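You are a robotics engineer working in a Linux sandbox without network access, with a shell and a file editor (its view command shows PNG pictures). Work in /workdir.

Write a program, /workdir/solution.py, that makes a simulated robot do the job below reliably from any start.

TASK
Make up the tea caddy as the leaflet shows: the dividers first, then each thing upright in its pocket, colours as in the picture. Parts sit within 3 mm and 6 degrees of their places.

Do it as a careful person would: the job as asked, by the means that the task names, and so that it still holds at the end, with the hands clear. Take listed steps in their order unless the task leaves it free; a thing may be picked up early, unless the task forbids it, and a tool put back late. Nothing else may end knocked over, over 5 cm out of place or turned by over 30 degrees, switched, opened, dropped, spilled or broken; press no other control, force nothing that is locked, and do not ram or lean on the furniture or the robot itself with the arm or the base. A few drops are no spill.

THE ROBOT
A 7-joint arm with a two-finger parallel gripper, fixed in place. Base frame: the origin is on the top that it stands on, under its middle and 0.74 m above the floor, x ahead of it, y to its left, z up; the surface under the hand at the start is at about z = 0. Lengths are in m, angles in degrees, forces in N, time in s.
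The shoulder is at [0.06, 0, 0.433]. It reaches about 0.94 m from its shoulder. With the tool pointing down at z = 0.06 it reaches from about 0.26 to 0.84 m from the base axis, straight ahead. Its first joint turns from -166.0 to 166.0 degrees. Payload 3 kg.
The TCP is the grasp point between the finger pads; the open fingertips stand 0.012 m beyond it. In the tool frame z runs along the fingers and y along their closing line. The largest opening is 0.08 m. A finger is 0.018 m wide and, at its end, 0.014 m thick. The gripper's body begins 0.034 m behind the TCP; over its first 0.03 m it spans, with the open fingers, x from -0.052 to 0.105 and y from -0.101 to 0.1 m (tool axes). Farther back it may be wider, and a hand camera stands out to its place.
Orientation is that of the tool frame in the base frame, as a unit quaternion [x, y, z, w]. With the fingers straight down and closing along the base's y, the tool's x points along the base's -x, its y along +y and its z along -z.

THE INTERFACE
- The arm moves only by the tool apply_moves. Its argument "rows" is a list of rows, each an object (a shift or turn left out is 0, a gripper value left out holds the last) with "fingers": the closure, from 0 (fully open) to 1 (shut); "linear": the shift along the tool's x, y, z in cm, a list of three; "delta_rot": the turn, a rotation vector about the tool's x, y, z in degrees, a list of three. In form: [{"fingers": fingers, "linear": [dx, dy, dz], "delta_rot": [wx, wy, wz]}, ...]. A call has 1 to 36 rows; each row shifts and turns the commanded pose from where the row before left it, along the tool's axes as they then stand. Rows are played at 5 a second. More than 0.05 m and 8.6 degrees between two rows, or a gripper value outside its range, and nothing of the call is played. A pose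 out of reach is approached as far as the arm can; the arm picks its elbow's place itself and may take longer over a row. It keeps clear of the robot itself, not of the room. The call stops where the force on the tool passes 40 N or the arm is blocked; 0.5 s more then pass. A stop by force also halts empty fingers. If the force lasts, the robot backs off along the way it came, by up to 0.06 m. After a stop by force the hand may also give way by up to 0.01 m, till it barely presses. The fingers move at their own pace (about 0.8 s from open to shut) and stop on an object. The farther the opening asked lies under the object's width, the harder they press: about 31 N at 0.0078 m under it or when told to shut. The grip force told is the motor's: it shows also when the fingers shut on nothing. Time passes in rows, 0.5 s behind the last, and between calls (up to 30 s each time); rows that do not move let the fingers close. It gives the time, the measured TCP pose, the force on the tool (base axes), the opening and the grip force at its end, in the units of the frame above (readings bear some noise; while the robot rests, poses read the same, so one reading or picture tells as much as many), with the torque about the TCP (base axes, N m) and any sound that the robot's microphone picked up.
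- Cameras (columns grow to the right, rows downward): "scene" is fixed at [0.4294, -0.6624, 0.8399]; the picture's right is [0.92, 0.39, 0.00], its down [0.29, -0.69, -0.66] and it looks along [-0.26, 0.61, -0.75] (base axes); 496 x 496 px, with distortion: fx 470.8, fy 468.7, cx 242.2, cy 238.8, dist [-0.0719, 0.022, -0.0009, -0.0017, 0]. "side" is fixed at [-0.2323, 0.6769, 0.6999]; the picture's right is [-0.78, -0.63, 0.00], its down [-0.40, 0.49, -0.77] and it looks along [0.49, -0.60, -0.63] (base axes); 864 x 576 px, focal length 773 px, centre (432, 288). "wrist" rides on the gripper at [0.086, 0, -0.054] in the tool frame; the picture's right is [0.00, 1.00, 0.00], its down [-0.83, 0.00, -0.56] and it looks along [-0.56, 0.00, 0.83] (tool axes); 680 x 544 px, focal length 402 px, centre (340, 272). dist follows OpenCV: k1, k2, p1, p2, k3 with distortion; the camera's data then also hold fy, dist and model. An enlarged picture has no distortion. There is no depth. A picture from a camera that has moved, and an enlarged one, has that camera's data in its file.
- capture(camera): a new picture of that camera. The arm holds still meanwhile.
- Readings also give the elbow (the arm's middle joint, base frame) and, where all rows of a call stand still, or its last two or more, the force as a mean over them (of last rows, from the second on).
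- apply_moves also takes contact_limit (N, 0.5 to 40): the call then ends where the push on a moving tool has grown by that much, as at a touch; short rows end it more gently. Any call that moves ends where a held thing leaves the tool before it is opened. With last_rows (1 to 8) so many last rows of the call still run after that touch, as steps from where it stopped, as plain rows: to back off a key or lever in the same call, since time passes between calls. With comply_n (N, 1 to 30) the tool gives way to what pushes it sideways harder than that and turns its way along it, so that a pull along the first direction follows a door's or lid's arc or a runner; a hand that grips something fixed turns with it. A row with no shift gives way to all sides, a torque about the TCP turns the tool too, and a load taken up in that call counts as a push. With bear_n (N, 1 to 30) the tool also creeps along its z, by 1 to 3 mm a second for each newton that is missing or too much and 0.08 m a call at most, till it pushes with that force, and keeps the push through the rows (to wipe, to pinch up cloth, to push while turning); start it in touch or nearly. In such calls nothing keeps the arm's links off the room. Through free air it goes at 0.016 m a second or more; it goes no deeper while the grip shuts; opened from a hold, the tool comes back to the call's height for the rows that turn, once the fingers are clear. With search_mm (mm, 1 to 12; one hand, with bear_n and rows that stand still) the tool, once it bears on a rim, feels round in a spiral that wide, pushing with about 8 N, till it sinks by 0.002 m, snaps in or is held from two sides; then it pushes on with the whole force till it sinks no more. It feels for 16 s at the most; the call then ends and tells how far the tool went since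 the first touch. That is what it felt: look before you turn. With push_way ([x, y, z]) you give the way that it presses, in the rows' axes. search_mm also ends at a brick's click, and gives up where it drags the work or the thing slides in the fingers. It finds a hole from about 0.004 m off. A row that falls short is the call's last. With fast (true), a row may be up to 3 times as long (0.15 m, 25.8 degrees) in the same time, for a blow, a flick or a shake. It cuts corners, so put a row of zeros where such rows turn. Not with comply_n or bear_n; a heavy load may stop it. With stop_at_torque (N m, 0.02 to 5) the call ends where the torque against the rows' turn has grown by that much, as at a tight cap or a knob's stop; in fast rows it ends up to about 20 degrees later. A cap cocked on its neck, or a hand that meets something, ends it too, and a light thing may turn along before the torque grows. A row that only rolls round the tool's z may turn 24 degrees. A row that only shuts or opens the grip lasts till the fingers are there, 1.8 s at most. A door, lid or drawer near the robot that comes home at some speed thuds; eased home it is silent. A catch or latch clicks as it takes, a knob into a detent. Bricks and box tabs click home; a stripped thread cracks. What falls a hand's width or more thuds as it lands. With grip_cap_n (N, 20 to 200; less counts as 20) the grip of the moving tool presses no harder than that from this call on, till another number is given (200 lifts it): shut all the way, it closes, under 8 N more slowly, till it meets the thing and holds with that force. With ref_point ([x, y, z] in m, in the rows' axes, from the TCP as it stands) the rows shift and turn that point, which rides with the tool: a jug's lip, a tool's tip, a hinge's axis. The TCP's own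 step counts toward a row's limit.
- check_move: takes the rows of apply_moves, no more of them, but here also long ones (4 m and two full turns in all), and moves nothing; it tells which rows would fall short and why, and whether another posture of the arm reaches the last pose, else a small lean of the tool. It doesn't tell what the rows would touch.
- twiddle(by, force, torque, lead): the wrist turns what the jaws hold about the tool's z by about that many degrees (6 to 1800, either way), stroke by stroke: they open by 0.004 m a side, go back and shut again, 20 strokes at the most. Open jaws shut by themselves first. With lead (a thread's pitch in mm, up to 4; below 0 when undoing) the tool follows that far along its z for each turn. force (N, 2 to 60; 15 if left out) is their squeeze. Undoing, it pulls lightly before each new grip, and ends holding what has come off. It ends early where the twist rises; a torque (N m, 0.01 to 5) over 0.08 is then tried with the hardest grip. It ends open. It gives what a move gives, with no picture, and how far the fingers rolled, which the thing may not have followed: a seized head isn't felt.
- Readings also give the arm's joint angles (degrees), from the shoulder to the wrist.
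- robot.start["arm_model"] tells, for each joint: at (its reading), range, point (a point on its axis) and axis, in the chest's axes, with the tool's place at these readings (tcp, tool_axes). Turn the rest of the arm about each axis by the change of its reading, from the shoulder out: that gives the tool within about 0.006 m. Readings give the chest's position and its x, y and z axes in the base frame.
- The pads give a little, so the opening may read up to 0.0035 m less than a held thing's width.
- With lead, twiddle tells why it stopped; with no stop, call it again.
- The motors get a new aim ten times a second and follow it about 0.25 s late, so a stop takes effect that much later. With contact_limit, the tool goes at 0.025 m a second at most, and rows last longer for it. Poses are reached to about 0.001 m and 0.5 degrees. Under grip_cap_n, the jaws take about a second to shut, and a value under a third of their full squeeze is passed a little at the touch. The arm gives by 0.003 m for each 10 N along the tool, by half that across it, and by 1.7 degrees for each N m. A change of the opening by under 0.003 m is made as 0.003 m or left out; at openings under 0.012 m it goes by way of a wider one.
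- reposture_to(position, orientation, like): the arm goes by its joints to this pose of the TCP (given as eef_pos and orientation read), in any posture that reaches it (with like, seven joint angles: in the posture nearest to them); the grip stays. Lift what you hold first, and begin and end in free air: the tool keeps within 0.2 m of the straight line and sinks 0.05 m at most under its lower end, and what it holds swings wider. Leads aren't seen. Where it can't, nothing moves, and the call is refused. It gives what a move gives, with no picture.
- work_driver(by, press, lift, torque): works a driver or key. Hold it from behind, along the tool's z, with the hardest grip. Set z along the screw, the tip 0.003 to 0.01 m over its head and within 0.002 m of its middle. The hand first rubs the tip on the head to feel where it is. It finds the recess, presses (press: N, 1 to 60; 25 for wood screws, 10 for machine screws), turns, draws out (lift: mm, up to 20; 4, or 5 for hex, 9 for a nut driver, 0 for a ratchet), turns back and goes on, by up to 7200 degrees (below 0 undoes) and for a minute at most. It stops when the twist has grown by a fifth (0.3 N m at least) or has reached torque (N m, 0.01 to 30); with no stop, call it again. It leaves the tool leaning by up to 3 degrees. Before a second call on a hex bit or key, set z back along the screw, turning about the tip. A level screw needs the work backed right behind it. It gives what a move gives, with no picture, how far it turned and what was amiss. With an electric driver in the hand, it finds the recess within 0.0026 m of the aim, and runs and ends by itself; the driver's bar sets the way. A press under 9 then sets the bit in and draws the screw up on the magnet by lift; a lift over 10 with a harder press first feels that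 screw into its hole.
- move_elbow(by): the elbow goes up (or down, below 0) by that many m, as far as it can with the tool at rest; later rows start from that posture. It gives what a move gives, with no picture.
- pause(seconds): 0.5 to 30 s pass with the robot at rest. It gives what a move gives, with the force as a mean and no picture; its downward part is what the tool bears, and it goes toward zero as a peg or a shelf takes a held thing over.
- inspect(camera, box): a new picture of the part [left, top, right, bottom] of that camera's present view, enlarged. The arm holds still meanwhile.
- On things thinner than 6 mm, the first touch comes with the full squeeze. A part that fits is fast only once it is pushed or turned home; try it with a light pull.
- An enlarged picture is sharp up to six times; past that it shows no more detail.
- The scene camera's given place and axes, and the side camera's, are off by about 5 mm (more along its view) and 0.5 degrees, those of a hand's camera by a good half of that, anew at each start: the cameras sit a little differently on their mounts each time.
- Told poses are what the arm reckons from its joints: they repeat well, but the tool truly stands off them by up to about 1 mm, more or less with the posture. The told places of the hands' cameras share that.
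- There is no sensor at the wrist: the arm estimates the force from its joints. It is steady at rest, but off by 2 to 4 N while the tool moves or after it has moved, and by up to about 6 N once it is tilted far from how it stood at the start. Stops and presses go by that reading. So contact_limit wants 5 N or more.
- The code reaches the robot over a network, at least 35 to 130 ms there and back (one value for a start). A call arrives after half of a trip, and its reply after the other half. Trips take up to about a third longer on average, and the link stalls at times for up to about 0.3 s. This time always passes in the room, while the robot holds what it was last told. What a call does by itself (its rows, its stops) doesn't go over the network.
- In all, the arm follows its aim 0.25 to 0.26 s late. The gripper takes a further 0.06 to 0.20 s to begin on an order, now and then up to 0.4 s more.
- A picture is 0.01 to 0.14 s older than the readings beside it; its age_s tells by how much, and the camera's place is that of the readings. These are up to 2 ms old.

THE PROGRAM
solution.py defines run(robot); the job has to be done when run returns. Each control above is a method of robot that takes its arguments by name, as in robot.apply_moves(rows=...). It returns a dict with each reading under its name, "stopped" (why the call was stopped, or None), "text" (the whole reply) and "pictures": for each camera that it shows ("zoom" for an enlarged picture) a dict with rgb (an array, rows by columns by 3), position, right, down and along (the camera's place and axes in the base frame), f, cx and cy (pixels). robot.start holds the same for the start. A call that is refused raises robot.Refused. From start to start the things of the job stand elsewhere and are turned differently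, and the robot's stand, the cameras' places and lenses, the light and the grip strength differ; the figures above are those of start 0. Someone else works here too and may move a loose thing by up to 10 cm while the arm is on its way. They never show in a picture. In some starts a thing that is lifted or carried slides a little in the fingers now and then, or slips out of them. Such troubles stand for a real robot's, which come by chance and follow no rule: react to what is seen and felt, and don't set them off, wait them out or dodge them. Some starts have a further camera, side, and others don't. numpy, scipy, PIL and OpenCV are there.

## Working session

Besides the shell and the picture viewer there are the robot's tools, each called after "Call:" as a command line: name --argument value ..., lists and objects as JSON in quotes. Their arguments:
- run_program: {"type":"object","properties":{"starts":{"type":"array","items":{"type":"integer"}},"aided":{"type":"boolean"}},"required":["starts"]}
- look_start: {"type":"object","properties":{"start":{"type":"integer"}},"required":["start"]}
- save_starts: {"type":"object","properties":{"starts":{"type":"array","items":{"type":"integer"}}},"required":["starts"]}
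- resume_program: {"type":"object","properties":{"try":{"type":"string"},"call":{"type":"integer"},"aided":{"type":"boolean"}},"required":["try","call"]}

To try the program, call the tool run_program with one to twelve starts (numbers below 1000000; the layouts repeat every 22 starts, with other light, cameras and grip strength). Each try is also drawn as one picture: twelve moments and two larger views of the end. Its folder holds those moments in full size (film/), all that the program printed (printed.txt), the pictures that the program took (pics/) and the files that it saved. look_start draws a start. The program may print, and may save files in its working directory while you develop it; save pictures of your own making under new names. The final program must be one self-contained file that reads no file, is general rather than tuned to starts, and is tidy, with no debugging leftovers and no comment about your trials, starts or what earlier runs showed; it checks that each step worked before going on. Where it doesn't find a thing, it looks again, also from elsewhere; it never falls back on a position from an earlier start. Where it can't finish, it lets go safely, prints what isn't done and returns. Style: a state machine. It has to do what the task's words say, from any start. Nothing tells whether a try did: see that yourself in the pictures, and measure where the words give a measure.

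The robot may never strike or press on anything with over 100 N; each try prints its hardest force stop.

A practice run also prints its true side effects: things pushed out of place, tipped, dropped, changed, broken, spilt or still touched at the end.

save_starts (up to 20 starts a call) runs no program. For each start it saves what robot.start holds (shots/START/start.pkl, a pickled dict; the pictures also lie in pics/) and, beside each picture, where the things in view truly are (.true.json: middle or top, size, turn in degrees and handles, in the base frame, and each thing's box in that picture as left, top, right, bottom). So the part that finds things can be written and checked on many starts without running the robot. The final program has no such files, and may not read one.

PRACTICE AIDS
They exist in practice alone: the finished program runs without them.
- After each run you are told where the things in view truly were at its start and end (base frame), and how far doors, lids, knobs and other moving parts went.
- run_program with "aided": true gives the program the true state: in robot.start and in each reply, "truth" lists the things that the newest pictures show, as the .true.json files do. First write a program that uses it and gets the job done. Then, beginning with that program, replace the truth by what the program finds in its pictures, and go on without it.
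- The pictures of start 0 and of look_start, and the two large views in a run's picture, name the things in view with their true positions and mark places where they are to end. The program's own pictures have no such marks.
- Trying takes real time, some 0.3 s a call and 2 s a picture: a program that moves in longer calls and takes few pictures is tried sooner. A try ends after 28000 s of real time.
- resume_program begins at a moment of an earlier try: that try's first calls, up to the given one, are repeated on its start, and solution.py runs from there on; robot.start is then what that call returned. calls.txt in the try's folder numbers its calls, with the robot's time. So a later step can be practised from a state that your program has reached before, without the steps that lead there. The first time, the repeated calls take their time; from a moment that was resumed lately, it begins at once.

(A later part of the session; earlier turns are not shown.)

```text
                                                                                                                                                                                                                                                                                                                                                                                                                                                                                                                                                                                                                                                                                                                                                                                                                                                                                                                                                                                                                                                                                                                                                                                                                                                                                                                                                                                                                                                                         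                                                                                                                                                                                                                                                                                                                                                                                                                                                                                                                                                                                                      

END calls 496 pics 177 t=658 cpu=83

start 201: the program ran to its end; ended at 613 s after 474 calls; force stops 0; side effects: none; picture: runs/035_start201/film.png
truly, at the start (base frame, m): tea caddy middle [0.319, 0.0, 0.016], turned 89.0 degrees; long divider middle [0.39, 0.305, 0.015], turned -90.0 degrees; sugar pot lid middle [0.31, 0.235, 0.018], turned -90.0 degrees; short divider middle [0.34, 0.37, 0.015], turned -90.0 degrees; short divider middle [0.29, 0.37, 0.015], turned -90.0 degrees; purple coffee pod middle [0.202, -0.383, 0.02], turned -84.0 degrees; gold coffee pod middle [0.113, -0.329, 0.016], turned 32.0 degrees; teal coffee pod middle [0.262, -0.403, 0.02], turned -166.0 degrees; sugar pot middle [0.21, 0.235, 0.024], turned -90.0 degrees; pod block middle [0.21, 0.367, 0.021], turned -90.0 degrees; tea cup middle [0.284, -0.197, 0.035], turned -169.0 degrees; tea cup middle [0.273, -0.31, 0.035], turned -90.0 degrees; mint tea carton middle [0.37, -0.401, 0.036], turned -90.0 degrees; breakfast tea carton middle [0.37, -0.337, 0.036], turned -90.0 degrees; camomile tea carton middle [0.37, -0.209, 0.036], turned -90.0 degrees; jasmine tea carton middle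 [0.37, -0.273, 0.036], turned -90.0 degrees
truly, at the end (base frame, m): tea caddy middle [0.319, 0.0, 0.016], turned 89.0 degrees; long divider middle [0.312, 0.0, 0.021], turned -91.0 degrees; sugar pot lid middle [0.346, -0.001, 0.057], turned -91.0 degrees; short divider middle [0.318, -0.059, 0.021], turned 179.0 degrees; short divider middle [0.32, 0.058, 0.021], turned 179.0 degrees; purple coffee pod middle [0.284, -0.002, 0.044], turned 50.0 degrees; gold coffee pod middle [0.284, -0.037, 0.044], turned -134.0 degrees; teal coffee pod middle [0.285, 0.034, 0.044], turned -47.0 degrees; sugar pot middle [0.347, -0.001, 0.03], turned -91.0 degrees; pod block middle [0.285, -0.001, 0.027], turned -91.0 degrees; tea cup middle [0.345, -0.094, 0.041], turned -155.0 degrees; tea cup middle [0.347, 0.092, 0.041], turned -46.0 degrees; mint tea carton middle [0.285, 0.078, 0.042], turned -91.0 degrees; breakfast tea carton middle [0.282, -0.108, 0.042], turned -91.0 degrees; camomile tea carton middle [0.284, -0.077, 0.042], turned -91.0 degrees; jasmine tea carton middle [0.286, 0.109, 0.042], turned -91.0 degrees
                                                                                                                                                                                                                                                                                                                                                                                                                                                                              
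                                                                                                                                                                                                                                                                                                                                                                                                                                                                                                                                                                                                                                                                                                                                                                                                                                                                                                                                                                                                                                                                                                                                                                                                                                                                                                                                                                                                                                                                                                                                                                                                                                                                                                                                                                                                                                                                                                                                                                                                                                                                               

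END calls 474 pics 166 t=613 cpu=79

start 202: the program ran to its end; ended at 659 s after 471 calls; force stops 0; side effects: none; picture: runs/035_start202/film.png
truly, at the start (base frame, m): tea caddy middle [0.295, 0.043, 0.016], turned -83.0 degrees; long divider middle [0.39, 0.355, 0.015], turned -90.0 degrees; sugar pot lid middle [0.308, 0.273, 0.018], turned -177.0 degrees; short divider middle [0.34, 0.42, 0.015], turned -90.0 degrees; short divider middle [0.29, 0.42, 0.015], turned -90.0 degrees; purple coffee pod middle [0.19, -0.255, 0.02], turned -90.0 degrees; gold coffee pod middle [0.271, -0.351, 0.02], turned -65.0 degrees; teal coffee pod middle [0.113, -0.303, 0.016], turned 11.0 degrees; sugar pot middle [0.21, 0.285, 0.024], turned -90.0 degrees; pod block middle [0.21, 0.417, 0.021], turned -90.0 degrees; tea cup middle [0.273, -0.17, 0.035], turned -90.0 degrees; tea cup middle [0.261, -0.241, 0.035], turned -5.0 degrees; mint tea carton middle [0.373, -0.34, 0.036], turned -123.0 degrees; breakfast tea carton middle [0.206, -0.336, 0.036], turned 31.0 degrees; camomile tea carton middle [0.37, -0.159, 0.036], turned -90.0 degrees; jasmine tea carton middle [0.37, -0.223, 0.036], turned -90.0 degrees
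truly, at the end (base frame, m): tea caddy middle [0.295, 0.043, 0.016], turned -83.0 degrees; long divider middle [0.302, 0.044, 0.021], turned -83.0 degrees; sugar pot lid middle [0.269, 0.04, 0.057], turned -83.0 degrees; short divider middle [0.288, 0.1, 0.021], turned 7.0 degrees; short divider middle [0.302, -0.014, 0.021], turned 7.0 degrees; purple coffee pod middle [0.331, 0.048, 0.044], turned -9.0 degrees; gold coffee pod middle [0.327, 0.082, 0.044], turned -103.0 degrees; teal coffee pod middle [0.333, 0.013, 0.044], turned 93.0 degrees; sugar pot middle [0.268, 0.041, 0.03], turned -83.0 degrees; pod block middle [0.33, 0.047, 0.027], turned -83.0 degrees; tea cup middle [0.255, 0.132, 0.041], turned -8.0 degrees; tea cup middle [0.278, -0.052, 0.041], turned 12.0 degrees; mint tea carton middle [0.339, -0.028, 0.042], turned 97.0 degrees; breakfast tea carton middle [0.317, 0.156, 0.042], turned 97.0 degrees; camomile tea carton middle [0.32, 0.125, 0.042], turned 97.0 degrees; jasmine tea carton middle [0.342, -0.059, 0.042], turned -83.0 degrees
                                                                                                                                                                                                                                                                                                                                                                                                                                                                              
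                                                                                                                                                                                                                                                                                                                                                                                                                                                                                                                                                                                                                                                                                                                                                                                                                                                                                                                                                                                                                                                                                                                                                                                                                                                                                                                                                                                                                                                                                                                                                                                                                                                                                                                                                                                                                                                                                                                                                                                                                                                                               

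END calls 471 pics 166 t=659 cpu=83

start 203: the program ran to its end; ended at 723 s after 528 calls; force stops 0; side effects: none; picture: runs/035_start203/film.png
truly, at the start (base frame, m): tea caddy middle [0.262, 0.106, 0.016], turned -86.0 degrees; long divider middle [0.39, 0.405, 0.015], turned -90.0 degrees; sugar pot lid middle [0.31, 0.335, 0.018], turned -90.0 degrees; short divider middle [0.34, 0.47, 0.015], turned -90.0 degrees; short divider middle [0.29, 0.47, 0.015], turned -90.0 degrees; purple coffee pod middle [0.294, -0.307, 0.02], turned -5.0 degrees; gold coffee pod middle [0.123, -0.25, 0.016], turned 85.0 degrees; teal coffee pod middle [0.195, -0.303, 0.02], turned -80.0 degrees; sugar pot middle [0.21, 0.335, 0.024], turned -90.0 degrees; pod block middle [0.21, 0.467, 0.021], turned -90.0 degrees; tea cup middle [0.273, -0.12, 0.035], turned -90.0 degrees; tea cup middle [0.273, -0.21, 0.035], turned -90.0 degrees; mint tea carton middle [0.37, -0.301, 0.036], turned -90.0 degrees; breakfast tea carton middle [0.352, -0.235, 0.036], turned 67.0 degrees; camomile tea carton middle [0.37, -0.109, 0.036], turned -90.0 degrees; jasmine tea carton middle [0.37, -0.173, 0.036], turned -90.0 degrees
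truly, at the end (base frame, m): tea caddy middle [0.301, 0.109, 0.016], turned -86.0 degrees; long divider middle [0.308, 0.11, 0.021], turned -86.0 degrees; sugar pot lid middle [0.274, 0.108, 0.057], turned -87.0 degrees; short divider middle [0.297, 0.168, 0.021], turned 4.0 degrees; short divider middle [0.304, 0.052, 0.021], turned 4.0 degrees; purple coffee pod middle [0.336, 0.112, 0.044], turned 29.0 degrees; gold coffee pod middle [0.334, 0.147, 0.044], turned -91.0 degrees; teal coffee pod middle [0.338, 0.076, 0.044], turned 88.0 degrees; sugar pot middle [0.274, 0.108, 0.03], turned -86.0 degrees; pod block middle [0.336, 0.111, 0.027], turned 94.0 degrees; tea cup middle [0.267, 0.2, 0.041], turned -91.0 degrees; tea cup middle [0.279, 0.016, 0.041], turned -26.0 degrees; mint tea carton middle [0.341, 0.036, 0.042], turned -86.0 degrees; breakfast tea carton middle [0.328, 0.22, 0.042], turned 94.0 degrees; camomile tea carton middle [0.331, 0.189, 0.042], turned 94.0 degrees; jasmine tea carton middle [0.343, 0.004, 0.042], turned -86.0 degrees
                                                                                                                                                                                                                                                                                                                                                                                                                                                                              
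                                                                                                                                                                                                                                                                                                                                                                                                                                                                                                                                                                                                                                                                                                                                                                                                                                                                                                                                                                                                                                                                                                                                                                                                                                                                                                                                                                                                                                                                                                                                                                                                                                                                                                                                                                                                                                                                                                                                                                                                                                                                               

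END calls 528 pics 188 t=723 cpu=84

start 204: the program ran to its end; ended at 713 s after 518 calls; force stops 0; side effects: none; picture: runs/035_start204/film.png
truly, at the start (base frame, m): tea caddy middle [0.262, -0.252, 0.016], turned -92.0 degrees; long divider middle [0.39, 0.055, 0.015], turned -90.0 degrees; sugar pot lid middle [0.31, -0.015, 0.018], turned -90.0 degrees; short divider middle [0.34, 0.12, 0.015], turned -90.0 degrees; short divider middle [0.29, 0.12, 0.015], turned -90.0 degrees; purple coffee pod middle [0.19, -0.555, 0.02], turned -90.0 degrees; gold coffee pod middle [0.19, -0.655, 0.02], turned -90.0 degrees; teal coffee pod middle [0.118, -0.678, 0.016], turned 148.0 degrees; sugar pot middle [0.21, -0.015, 0.024], turned -90.0 degrees; pod block middle [0.21, 0.117, 0.021], turned -90.0 degrees; tea cup middle [0.229, -0.449, 0.035], turned 93.0 degrees; tea cup middle [0.273, -0.56, 0.035], turned -90.0 degrees; mint tea carton middle [0.347, -0.644, 0.036], turned 23.0 degrees; breakfast tea carton middle [0.257, -0.629, 0.036], turned 69.0 degrees; camomile tea carton middle [0.37, -0.459, 0.036], turned -90.0 degrees; jasmine tea carton middle [0.37, -0.523, 0.036], turned -90.0 degrees
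truly, at the end (base frame, m): tea caddy middle [0.289, -0.252, 0.016], turned -92.0 degrees; long divider middle [0.296, -0.252, 0.021], turned -92.0 degrees; sugar pot lid middle [0.263, -0.251, 0.057], turned 88.0 degrees; short divider middle [0.291, -0.194, 0.021], turned -2.0 degrees; short divider middle [0.287, -0.309, 0.021], turned -2.0 degrees; purple coffee pod middle [0.323, -0.254, 0.044], turned -93.0 degrees; gold coffee pod middle [0.324, -0.219, 0.044], turned -93.0 degrees; teal coffee pod middle [0.322, -0.289, 0.044], turned -124.0 degrees; sugar pot middle [0.262, -0.251, 0.03], turned 88.0 degrees; pod block middle [0.323, -0.253, 0.027], turned 88.0 degrees; tea cup middle [0.265, -0.158, 0.041], turned -165.0 degrees; tea cup middle [0.259, -0.343, 0.041], turned -62.0 degrees; mint tea carton middle [0.32, -0.329, 0.042], turned -92.0 degrees; breakfast tea carton middle [0.327, -0.144, 0.042], turned 88.0 degrees; camomile tea carton middle [0.327, -0.177, 0.042], turned -92.0 degrees; jasmine tea carton middle [0.32, -0.361, 0.042], turned -92.0 degrees
                                                                                                                                                                                                                                                                                                                                                                                                                                                                              
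                                                                                                                                                                                                                                                                                                                                                                                                                                                                                                                                                                                                                                                                                                                                                                                                                                                                                                                                                                                                                                                                                                                                                                                                                                                                                                                                                                                                                                                                                                                                                                                                                                                                                                                                                                                                                                                                                                                                                                                                                                                                               

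END calls 518 pics 182 t=713 cpu=82

start 205: the program ran to its end; ended at 701 s after 525 calls; force stops 0; side effects: none; picture: runs/035_start205/film.png
truly, at the start (base frame, m): tea caddy middle [0.284, 0.155, 0.016], turned -92.0 degrees; long divider middle [0.39, 0.455, 0.015], turned -90.0 degrees; sugar pot lid middle [0.31, 0.385, 0.018], turned -90.0 degrees; short divider middle [0.34, 0.52, 0.015], turned -90.0 degrees; short divider middle [0.29, 0.52, 0.015], turned -90.0 degrees; purple coffee pod middle [0.11, -0.262, 0.016], turned 129.0 degrees; gold coffee pod middle [0.317, -0.251, 0.02], turned 66.0 degrees; teal coffee pod middle [0.111, -0.169, 0.016], turned 44.0 degrees; sugar pot middle [0.21, 0.385, 0.024], turned -90.0 degrees; pod block middle [0.21, 0.517, 0.021], turned -90.0 degrees; tea cup middle [0.255, -0.066, 0.035], turned -175.0 degrees; tea cup middle [0.273, -0.16, 0.035], turned -90.0 degrees; mint tea carton middle [0.385, -0.257, 0.036], turned 31.0 degrees; breakfast tea carton middle [0.248, -0.244, 0.036], turned -98.0 degrees; camomile tea carton middle [0.37, -0.059, 0.036], turned -90.0 degrees; jasmine tea carton middle [0.37, -0.123, 0.036], turned -90.0 degrees
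truly, at the end (base frame, m): tea caddy middle [0.284, 0.155, 0.016], turned -92.0 degrees; long divider middle [0.291, 0.155, 0.021], turned 88.0 degrees; sugar pot lid middle [0.258, 0.155, 0.057], turned -92.0 degrees; short divider middle [0.282, 0.097, 0.021], turned -2.0 degrees; short divider middle [0.286, 0.213, 0.021], turned -2.0 degrees; purple coffee pod middle [0.318, 0.155, 0.044], turned -143.0 degrees; gold coffee pod middle [0.319, 0.191, 0.044], turned 169.0 degrees; teal coffee pod middle [0.317, 0.12, 0.044], turned -153.0 degrees; sugar pot middle [0.258, 0.156, 0.03], turned -92.0 degrees; pod block middle [0.318, 0.155, 0.027], turned -92.0 degrees; tea cup middle [0.26, 0.25, 0.041], turned -12.0 degrees; tea cup middle [0.253, 0.063, 0.041], turned -38.0 degrees; mint tea carton middle [0.316, 0.078, 0.042], turned -92.0 degrees; breakfast tea carton middle [0.322, 0.262, 0.042], turned -92.0 degrees; camomile tea carton middle [0.321, 0.231, 0.042], turned -92.0 degrees; jasmine tea carton middle [0.314, 0.046, 0.042], turned -92.0 degrees
                                                                                                                                                                                                                                                                                                                                                                                                                                                                             
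                                                                                                                                                                                                                                                                                                                                                                                                                                                                                                                                                                                                                                                                                                                                                                                                                                                                                                                                                                                                                                                                                                                                                                                                                                                                                                                                                                                                                                                                                                                                                                                                                                                                                                                                                                                                                                                                                                                                                                                                                                                                               

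END calls 525 pics 182 t=701 cpu=100

start 206: the program ran to its end; ended at 730 s after 538 calls; force stops 0; side effects: none; picture: runs/035_start206/film.png
truly, at the start (base frame, m): tea caddy middle [0.298, 0.151, 0.016], turned -94.0 degrees; long divider middle [0.39, 0.455, 0.015], turned -90.0 degrees; sugar pot lid middle [0.31, 0.385, 0.018], turned -90.0 degrees; short divider middle [0.34, 0.52, 0.015], turned -90.0 degrees; short divider middle [0.29, 0.52, 0.015], turned -90.0 degrees; purple coffee pod middle [0.177, -0.171, 0.02], turned 104.0 degrees; gold coffee pod middle [0.239, -0.266, 0.02], turned 85.0 degrees; teal coffee pod middle [0.114, -0.167, 0.016], turned -36.0 degrees; sugar pot middle [0.21, 0.385, 0.024], turned -90.0 degrees; pod block middle [0.21, 0.517, 0.021], turned -90.0 degrees; tea cup middle [0.273, -0.07, 0.035], turned -90.0 degrees; tea cup middle [0.273, -0.16, 0.035], turned -90.0 degrees; mint tea carton middle [0.29, -0.258, 0.036], turned 10.0 degrees; breakfast tea carton middle [0.358, -0.266, 0.036], turned 179.0 degrees; camomile tea carton middle [0.37, -0.059, 0.036], turned -90.0 degrees; jasmine tea carton middle [0.37, -0.123, 0.036], turned -90.0 degrees
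truly, at the end (base frame, m): tea caddy middle [0.298, 0.152, 0.016], turned -94.0 degrees; long divider middle [0.306, 0.151, 0.021], turned -94.0 degrees; sugar pot lid middle [0.273, 0.154, 0.057], turned 86.0 degrees; short divider middle [0.294, 0.095, 0.021], turned -4.0 degrees; short divider middle [0.303, 0.21, 0.021], turned -4.0 degrees; purple coffee pod middle [0.333, 0.15, 0.044], turned 174.0 degrees; gold coffee pod middle [0.336, 0.185, 0.044], turned 171.0 degrees; teal coffee pod middle [0.331, 0.114, 0.044], turned 111.0 degrees; sugar pot middle [0.272, 0.154, 0.03], turned -94.0 degrees; pod block middle [0.333, 0.15, 0.027], turned 86.0 degrees; tea cup middle [0.278, 0.247, 0.041], turned 38.0 degrees; tea cup middle [0.264, 0.062, 0.041], turned -19.0 degrees; mint tea carton middle [0.328, 0.073, 0.042], turned 86.0 degrees; breakfast tea carton middle [0.341, 0.258, 0.042], turned -94.0 degrees; camomile tea carton middle [0.339, 0.225, 0.042], turned -94.0 degrees; jasmine tea carton middle [0.324, 0.041, 0.042], turned -94.0 degrees
                                                                                                                                                                                                                                                                                                                                                                                                                                                                              
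                                                                                                                                                                                                                                                                                                                                                                                                                                                                                                                                                                                                                                                                                                                                                                                                                                                                                                                                                                                                                                                                                                                                                                                                                                                                                                                                                                                                                                                                                                                                                                                                                                                                                                                                                                                                                                                                                                                                                                                                                                                                               

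END calls 538 pics 189 t=730 cpu=94

start 207: the program ran to its end; ended at 666 s after 476 calls; force stops 0; side effects: none; picture: runs/035_start207/film.png
truly, at the start (base frame, m): tea caddy middle [0.315, -0.056, 0.016], turned 81.0 degrees; long divider middle [0.381, 0.274, 0.015], turned -87.0 degrees; sugar pot lid middle [0.305, 0.2, 0.018], turned -87.0 degrees; short divider middle [0.327, 0.336, 0.015], turned -87.0 degrees; short divider middle [0.277, 0.333, 0.015], turned -87.0 degrees; purple coffee pod middle [0.112, -0.423, 0.016], turned -156.0 degrees; gold coffee pod middle [0.298, -0.438, 0.02], turned 92.0 degrees; teal coffee pod middle [0.127, -0.492, 0.016], turned 158.0 degrees; sugar pot middle [0.205, 0.194, 0.024], turned -87.0 degrees; pod block middle [0.198, 0.326, 0.021], turned -87.0 degrees; tea cup middle [0.273, -0.27, 0.035], turned -90.0 degrees; tea cup middle [0.273, -0.36, 0.035], turned -90.0 degrees; mint tea carton middle [0.178, -0.409, 0.036], turned -14.0 degrees; breakfast tea carton middle [0.38, -0.434, 0.036], turned 159.0 degrees; camomile tea carton middle [0.37, -0.259, 0.036], turned -90.0 degrees; jasmine tea carton middle [0.37, -0.323, 0.036], turned -90.0 degrees
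truly, at the end (base frame, m): tea caddy middle [0.315, -0.056, 0.016], turned 81.0 degrees; long divider middle [0.308, -0.055, 0.021], turned -99.0 degrees; sugar pot lid middle [0.342, -0.06, 0.057], turned -100.0 degrees; short divider middle [0.306, -0.113, 0.021], turned 171.0 degrees; short divider middle [0.324, 0.002, 0.021], turned 171.0 degrees; purple coffee pod middle [0.281, -0.05, 0.044], turned -60.0 degrees; gold coffee pod middle [0.276, -0.085, 0.044], turned 23.0 degrees; teal coffee pod middle [0.286, -0.016, 0.044], turned 164.0 degrees; sugar pot middle [0.342, -0.061, 0.03], turned -100.0 degrees; pod block middle [0.281, -0.051, 0.027], turned -99.0 degrees; tea cup middle [0.326, -0.152, 0.041], turned -54.0 degrees; tea cup middle [0.356, 0.032, 0.041], turned -9.0 degrees; mint tea carton middle [0.293, 0.026, 0.042], turned -99.0 degrees; breakfast tea carton middle [0.263, -0.158, 0.042], turned 81.0 degrees; camomile tea carton middle [0.269, -0.125, 0.042], turned -99.0 degrees; jasmine tea carton middle [0.298, 0.057, 0.042], turned -99.0 degrees
                                                                                                                                                                                                                                                                                                                                                                                                                                                                              
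                                                                                                                                                                                                                                                                                                                                                                                                                                                                                                                                                                                                                                                                                                                                                                                                                                                                                                                                                                                                                                                                                                                                                                                                                                                                                                                                                                                                                                                                                                                                                                                                                                                                                                                                                                                                                                                                                                                                                                                                                                                                               

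END calls 476 pics 168 t=666 cpu=83
```

```bash
cd /workdir && grep -H "^FINAL" runs/035*/printed.txt; python3 summ.py runs/035* | grep -v "caddy sup \[0.4" | grep -v "held sup" | cut -c1-150
```

```text
runs/035_start111/printed.txt:FINAL OK worst 1.6
runs/035_start113/printed.txt:FINAL OK worst 1.1
runs/035_start126/printed.txt:FINAL OK worst 2.3
runs/035_start131/printed.txt:FINAL OK worst 1.6
runs/035_start200/printed.txt:FINAL OK worst 2.2
runs/035_start201/printed.txt:FINAL OK worst 2.6
runs/035_start202/printed.txt:FINAL OK worst 1.9
runs/035_start203/printed.txt:FINAL OK worst 1.9
runs/035_start204/printed.txt:FINAL OK worst 1.6
runs/035_start205/printed.txt:FINAL OK worst 2.0
runs/035_start206/printed.txt:FINAL OK worst 2.2
runs/035_start207/printed.txt:FINAL OK worst 1.5
== runs/035_start111
   GRASP right cup #430 | #435 apply_moves stopped: stopped in row 5: the held thing left the tool; the commanded pose is now the measured one z=0.153
   GRASP right cup #430 > right cup: it did not come up 
   FIND  #437 t=593 cpu=81
   plan right cup grip [-5.97  0.   40.93] yaw 180 lean 84 cost 157 spot
   CARRY right cup #461 > STAND_UP right cup #464 t=639 cpu=87 
   CARRY right cup #461 > right cup: set down, to be gripped anew 
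   FIND  #470 t=648 cpu=87
   The tea caddy is made up. 
   FINAL OK worst 1.6 
   END calls 523 pics 178 t=727 cpu=100 refused 4
== runs/035_start113
   INSERT long divider #44 circles 1.2@19.8
   GRASP pod block #119 | #124 apply_moves stopped: stopped in row 5: the held thing left the tool; the commanded pose is now the measured one z=0.130
   GRASP pod block #119 > pod block: it did not come up 
   FIND  #125 t=181 cpu=30
   RELEASE right cup #464 |  p164 right cup sup [0.47 0.47] len 413 moved [ 0.09 -0.5 -0.32 0. ] err [ 1.59 -1.06 -0.69] yaw 0.00 tilt 0.64/0
   The tea caddy is made up. 
   FINAL OK worst 1.1 
   END calls 478 pics 167 t=649 cpu=82 refused 4
== runs/035_start126
   right divider None  facing 0.0
   gold pod None
   FIND  #23 t=32 cpu=21
   INSERT long divider #60 circles 1.2@19.8
   The tea caddy is made up. 
   FINAL OK worst 2.3 
   END calls 472 pics 167 t=665 cpu=85 refused 3
== runs/035_start131
   teal pod None
   FIND  #23 t=32 cpu=22
   The tea caddy is made up. 
   FINAL OK worst 1.6 
   END calls 470 pics 166 t=625 cpu=77 refused 3
== runs/035_start200
   plan caddy grip [ 0. 64. 32.] yaw 360 lean 12 cost 111 spot
   SLIDE caddy #33 t=67 cpu=23
   INSERT pod block #144 circles 1.2@19.8 1.8@19.8
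   plan green carton grip [ 0.  0. 65.] yaw 270 lean -0 cost 260 spot
   The tea caddy is made up. 
   FINAL OK worst 2.2 
   END calls 496 pics 177 t=658 cpu=83 refused 0
== runs/035_start201
   gold pod None
   FIND  #24 t=32 cpu=22
   The tea caddy is made up. 
   FINAL OK worst 2.6 
   END calls 474 pics 166 t=613 cpu=79 refused 2
== runs/035_start202
   teal pod None
   FIND  #23 t=31 cpu=22
   The tea caddy is made up. 
   FINAL OK worst 1.9 
   END calls 471 pics 166 t=659 cpu=83 refused 3
== runs/035_start203
   plan caddy grip [ 0. 64. 32.] yaw 180 lean -0 cost 255 spot
   SLIDE caddy #32 t=64 cpu=22
   INSERT left divider #87 circles 1.2@8.3 1.2@6.5 1.8@6.5 2.4@5.9 3.0@5.3
   CARRY left divider #109 > left divider: no way to its place 
   INSERT left divider #150 circles 1.2@19.8
   INSERT right divider #180 circles 1.2@19.8
   The tea caddy is made up. 
   FINAL OK worst 1.9 
   END calls 528 pics 188 t=723 cpu=84 refused 5
== runs/035_start204
   gold pod None
   teal pod None
   FIND  #23 t=30 cpu=22
   plan caddy grip [ 0. 64. 32.] yaw 360 lean -0 cost 34 spot
   SLIDE caddy #45 t=81 cpu=24
   ALIGN yellow carton #286 |  p100 caddy sup [0.67 0.67] len 1304 moved [-0.06 2.21 -0.68 -0.18] err [-0.19 1.32 -1.15] yaw -0.38 tilt 0.45/0
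   plan green carton grip [ 0.  0. 65.] yaw 90 lean -0 cost 186 spot
   APPROACH lid #405 |  p146 lid sup [0.02 0.02] len 347 moved [0. 0. 0. 0.] err [ 87.51 -23.71 -0.43] yaw -3.06 tilt 0.02/0
   APPROACH lid #405 > lid: not where it was 
   FIND  #413 t=567 cpu=63
   APPROACH lid #425 |  p150 lid sup [0.79 0.82] len 408 moved [0.39 0.43 3.9 0.09] err [-0.33 0.36 -0.72] yaw -0.09 tilt 0.11/0
   The tea caddy is made up. 
   FINAL OK worst 1.6 
   END calls 518 pics 182 t=713 cpu=82 refused 2
== runs/035_start205
   right cup None
   FIND  #23 t=30 cpu=21
   plan teal pod grip [ 0.   0.  32.2] yaw 270 lean 45 cost 437 spot
   APPROACH right cup #466 |  p165 right cup sup [0.08 0.08] len 413 moved [0. 0. 0. 0.] err [61.27 45.6 -0.29] yaw 0.00 tilt 0.02/0
   APPROACH right cup #466 > right cup: not where it was 
   FIND  #474 t=629 cpu=87
   The tea caddy is made up. 
   FINAL OK worst 2.0 
   END calls 525 pics 182 t=701 cpu=100 refused 4
== runs/035_start206
   INSERT long divider #43 circles 1.2@19.8 1.2@9.4 1.8@9.4 2.4@8.8 3.0@8.2
   APPROACH pod block #127 |  p47 pod block sup [0.03 0.1 ] len 505 moved [0. 0. 0. 0.] err [-32.13 -3.6 -1.53] yaw 0.10 tilt 0.10/0
   APPROACH pod block #127 > pod block: not where it was 
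   FIND  #136 t=193 cpu=31
   plan teal pod grip [ 0.   0.  32.2] yaw 270 lean 45 cost 432 spot
   GRASP lid #429 | #434 apply_moves stopped: stopped in row 4: the held thing left the tool; the commanded pose is now the measured one z=0.0978 F=[2
   GRASP lid #429 > lid: it did not come up 
   FIND  #436 t=586 cpu=70
   The tea caddy is made up. 
   FINAL OK worst 2.2 
   END calls 538 pics 189 t=730 cpu=94 refused 3
== runs/035_start207
   right cup None
   FIND  #23 t=32 cpu=22
   APPROACH purple pod #153 |  p54 purple pod sup [0.89 0.9 ] len 95 moved [-2.63 -0.76 0.49 -0. ] err [-2.34 1.03 -0.49] yaw 0.00 tilt 0.02/0
   ALIGN purple pod #171 |  p59 caddy sup [0.72 0.72] len 1895 moved [-1.59 -2.41 -0.44 0.16] err [-2.04 0.01 -0.37] yaw -0.01 tilt 0.51/0
   ALIGN sugar pot #372 |  p130 caddy sup [0.81 0.81] len 1406 moved [ 0.77 2.41 -0.11 -0.04] err [-1.3 1.46 -0.16] yaw -0.19 tilt 0.28/0
   The tea caddy is made up. 
   FINAL OK worst 1.5 
   END calls 476 pics 168 t=666 cpu=83 refused 2
```

```bash
cd /workdir && cat build.sh && cat fin.py && wc -l src/* solution.py
```

```text
#!/bin/bash
# usage: build.sh [exp file]; with an exp file its run() replaces the real one
cd /workdir; cat src/*.py > lib.py; cat lib.py $1 > solution.py; python3 -c "import ast;ast.parse(open('solution.py').read())"
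# verdict from a run's "truly, at the end" line (pasted or found in the run folder)
import re,sys,glob,numpy as np
from lib import *
exec(open('exp/trace.py').read().split('def run(robot)')[0].split('LOG = []')[1])
def parse(line):
    return [(m[1].strip(),np.array([float(x) for x in m[2].split(',')]),float(m[3]),0) for m in re.finditer(r'([a-z ]+) middle \[(.*?)\], turned (-?[\d.]+)',line)]
   142 src/00_head.py
   128 src/10_kin.py
   286 src/20_shapes.py
   289 src/30_vision.py
   163 src/40_detect.py
   223 src/50_plan.py
   238 src/60_parts.py
   112 src/70_arm.py
   600 src/80_job.py
  2291 solution.py
  4472 total
```

```bash
cd /workdir && ./build.sh && wc -l solution.py && grep -n "truth\|open(\|pickle\|import " solution.py | head -20; diff -r src old/src_v8 && echo same
```

```text
2181 solution.py
7:from dataclasses import dataclass, field, replace
8:from enum import Enum, auto
9:from functools import cache, cached_property
10:from itertools import chain, compress, islice, pairwise, product
11:from typing import NamedTuple
13:import cv2
14:import numpy as np
15:from scipy import linalg, ndimage
16:from scipy.spatial.transform import Rotation
same
```

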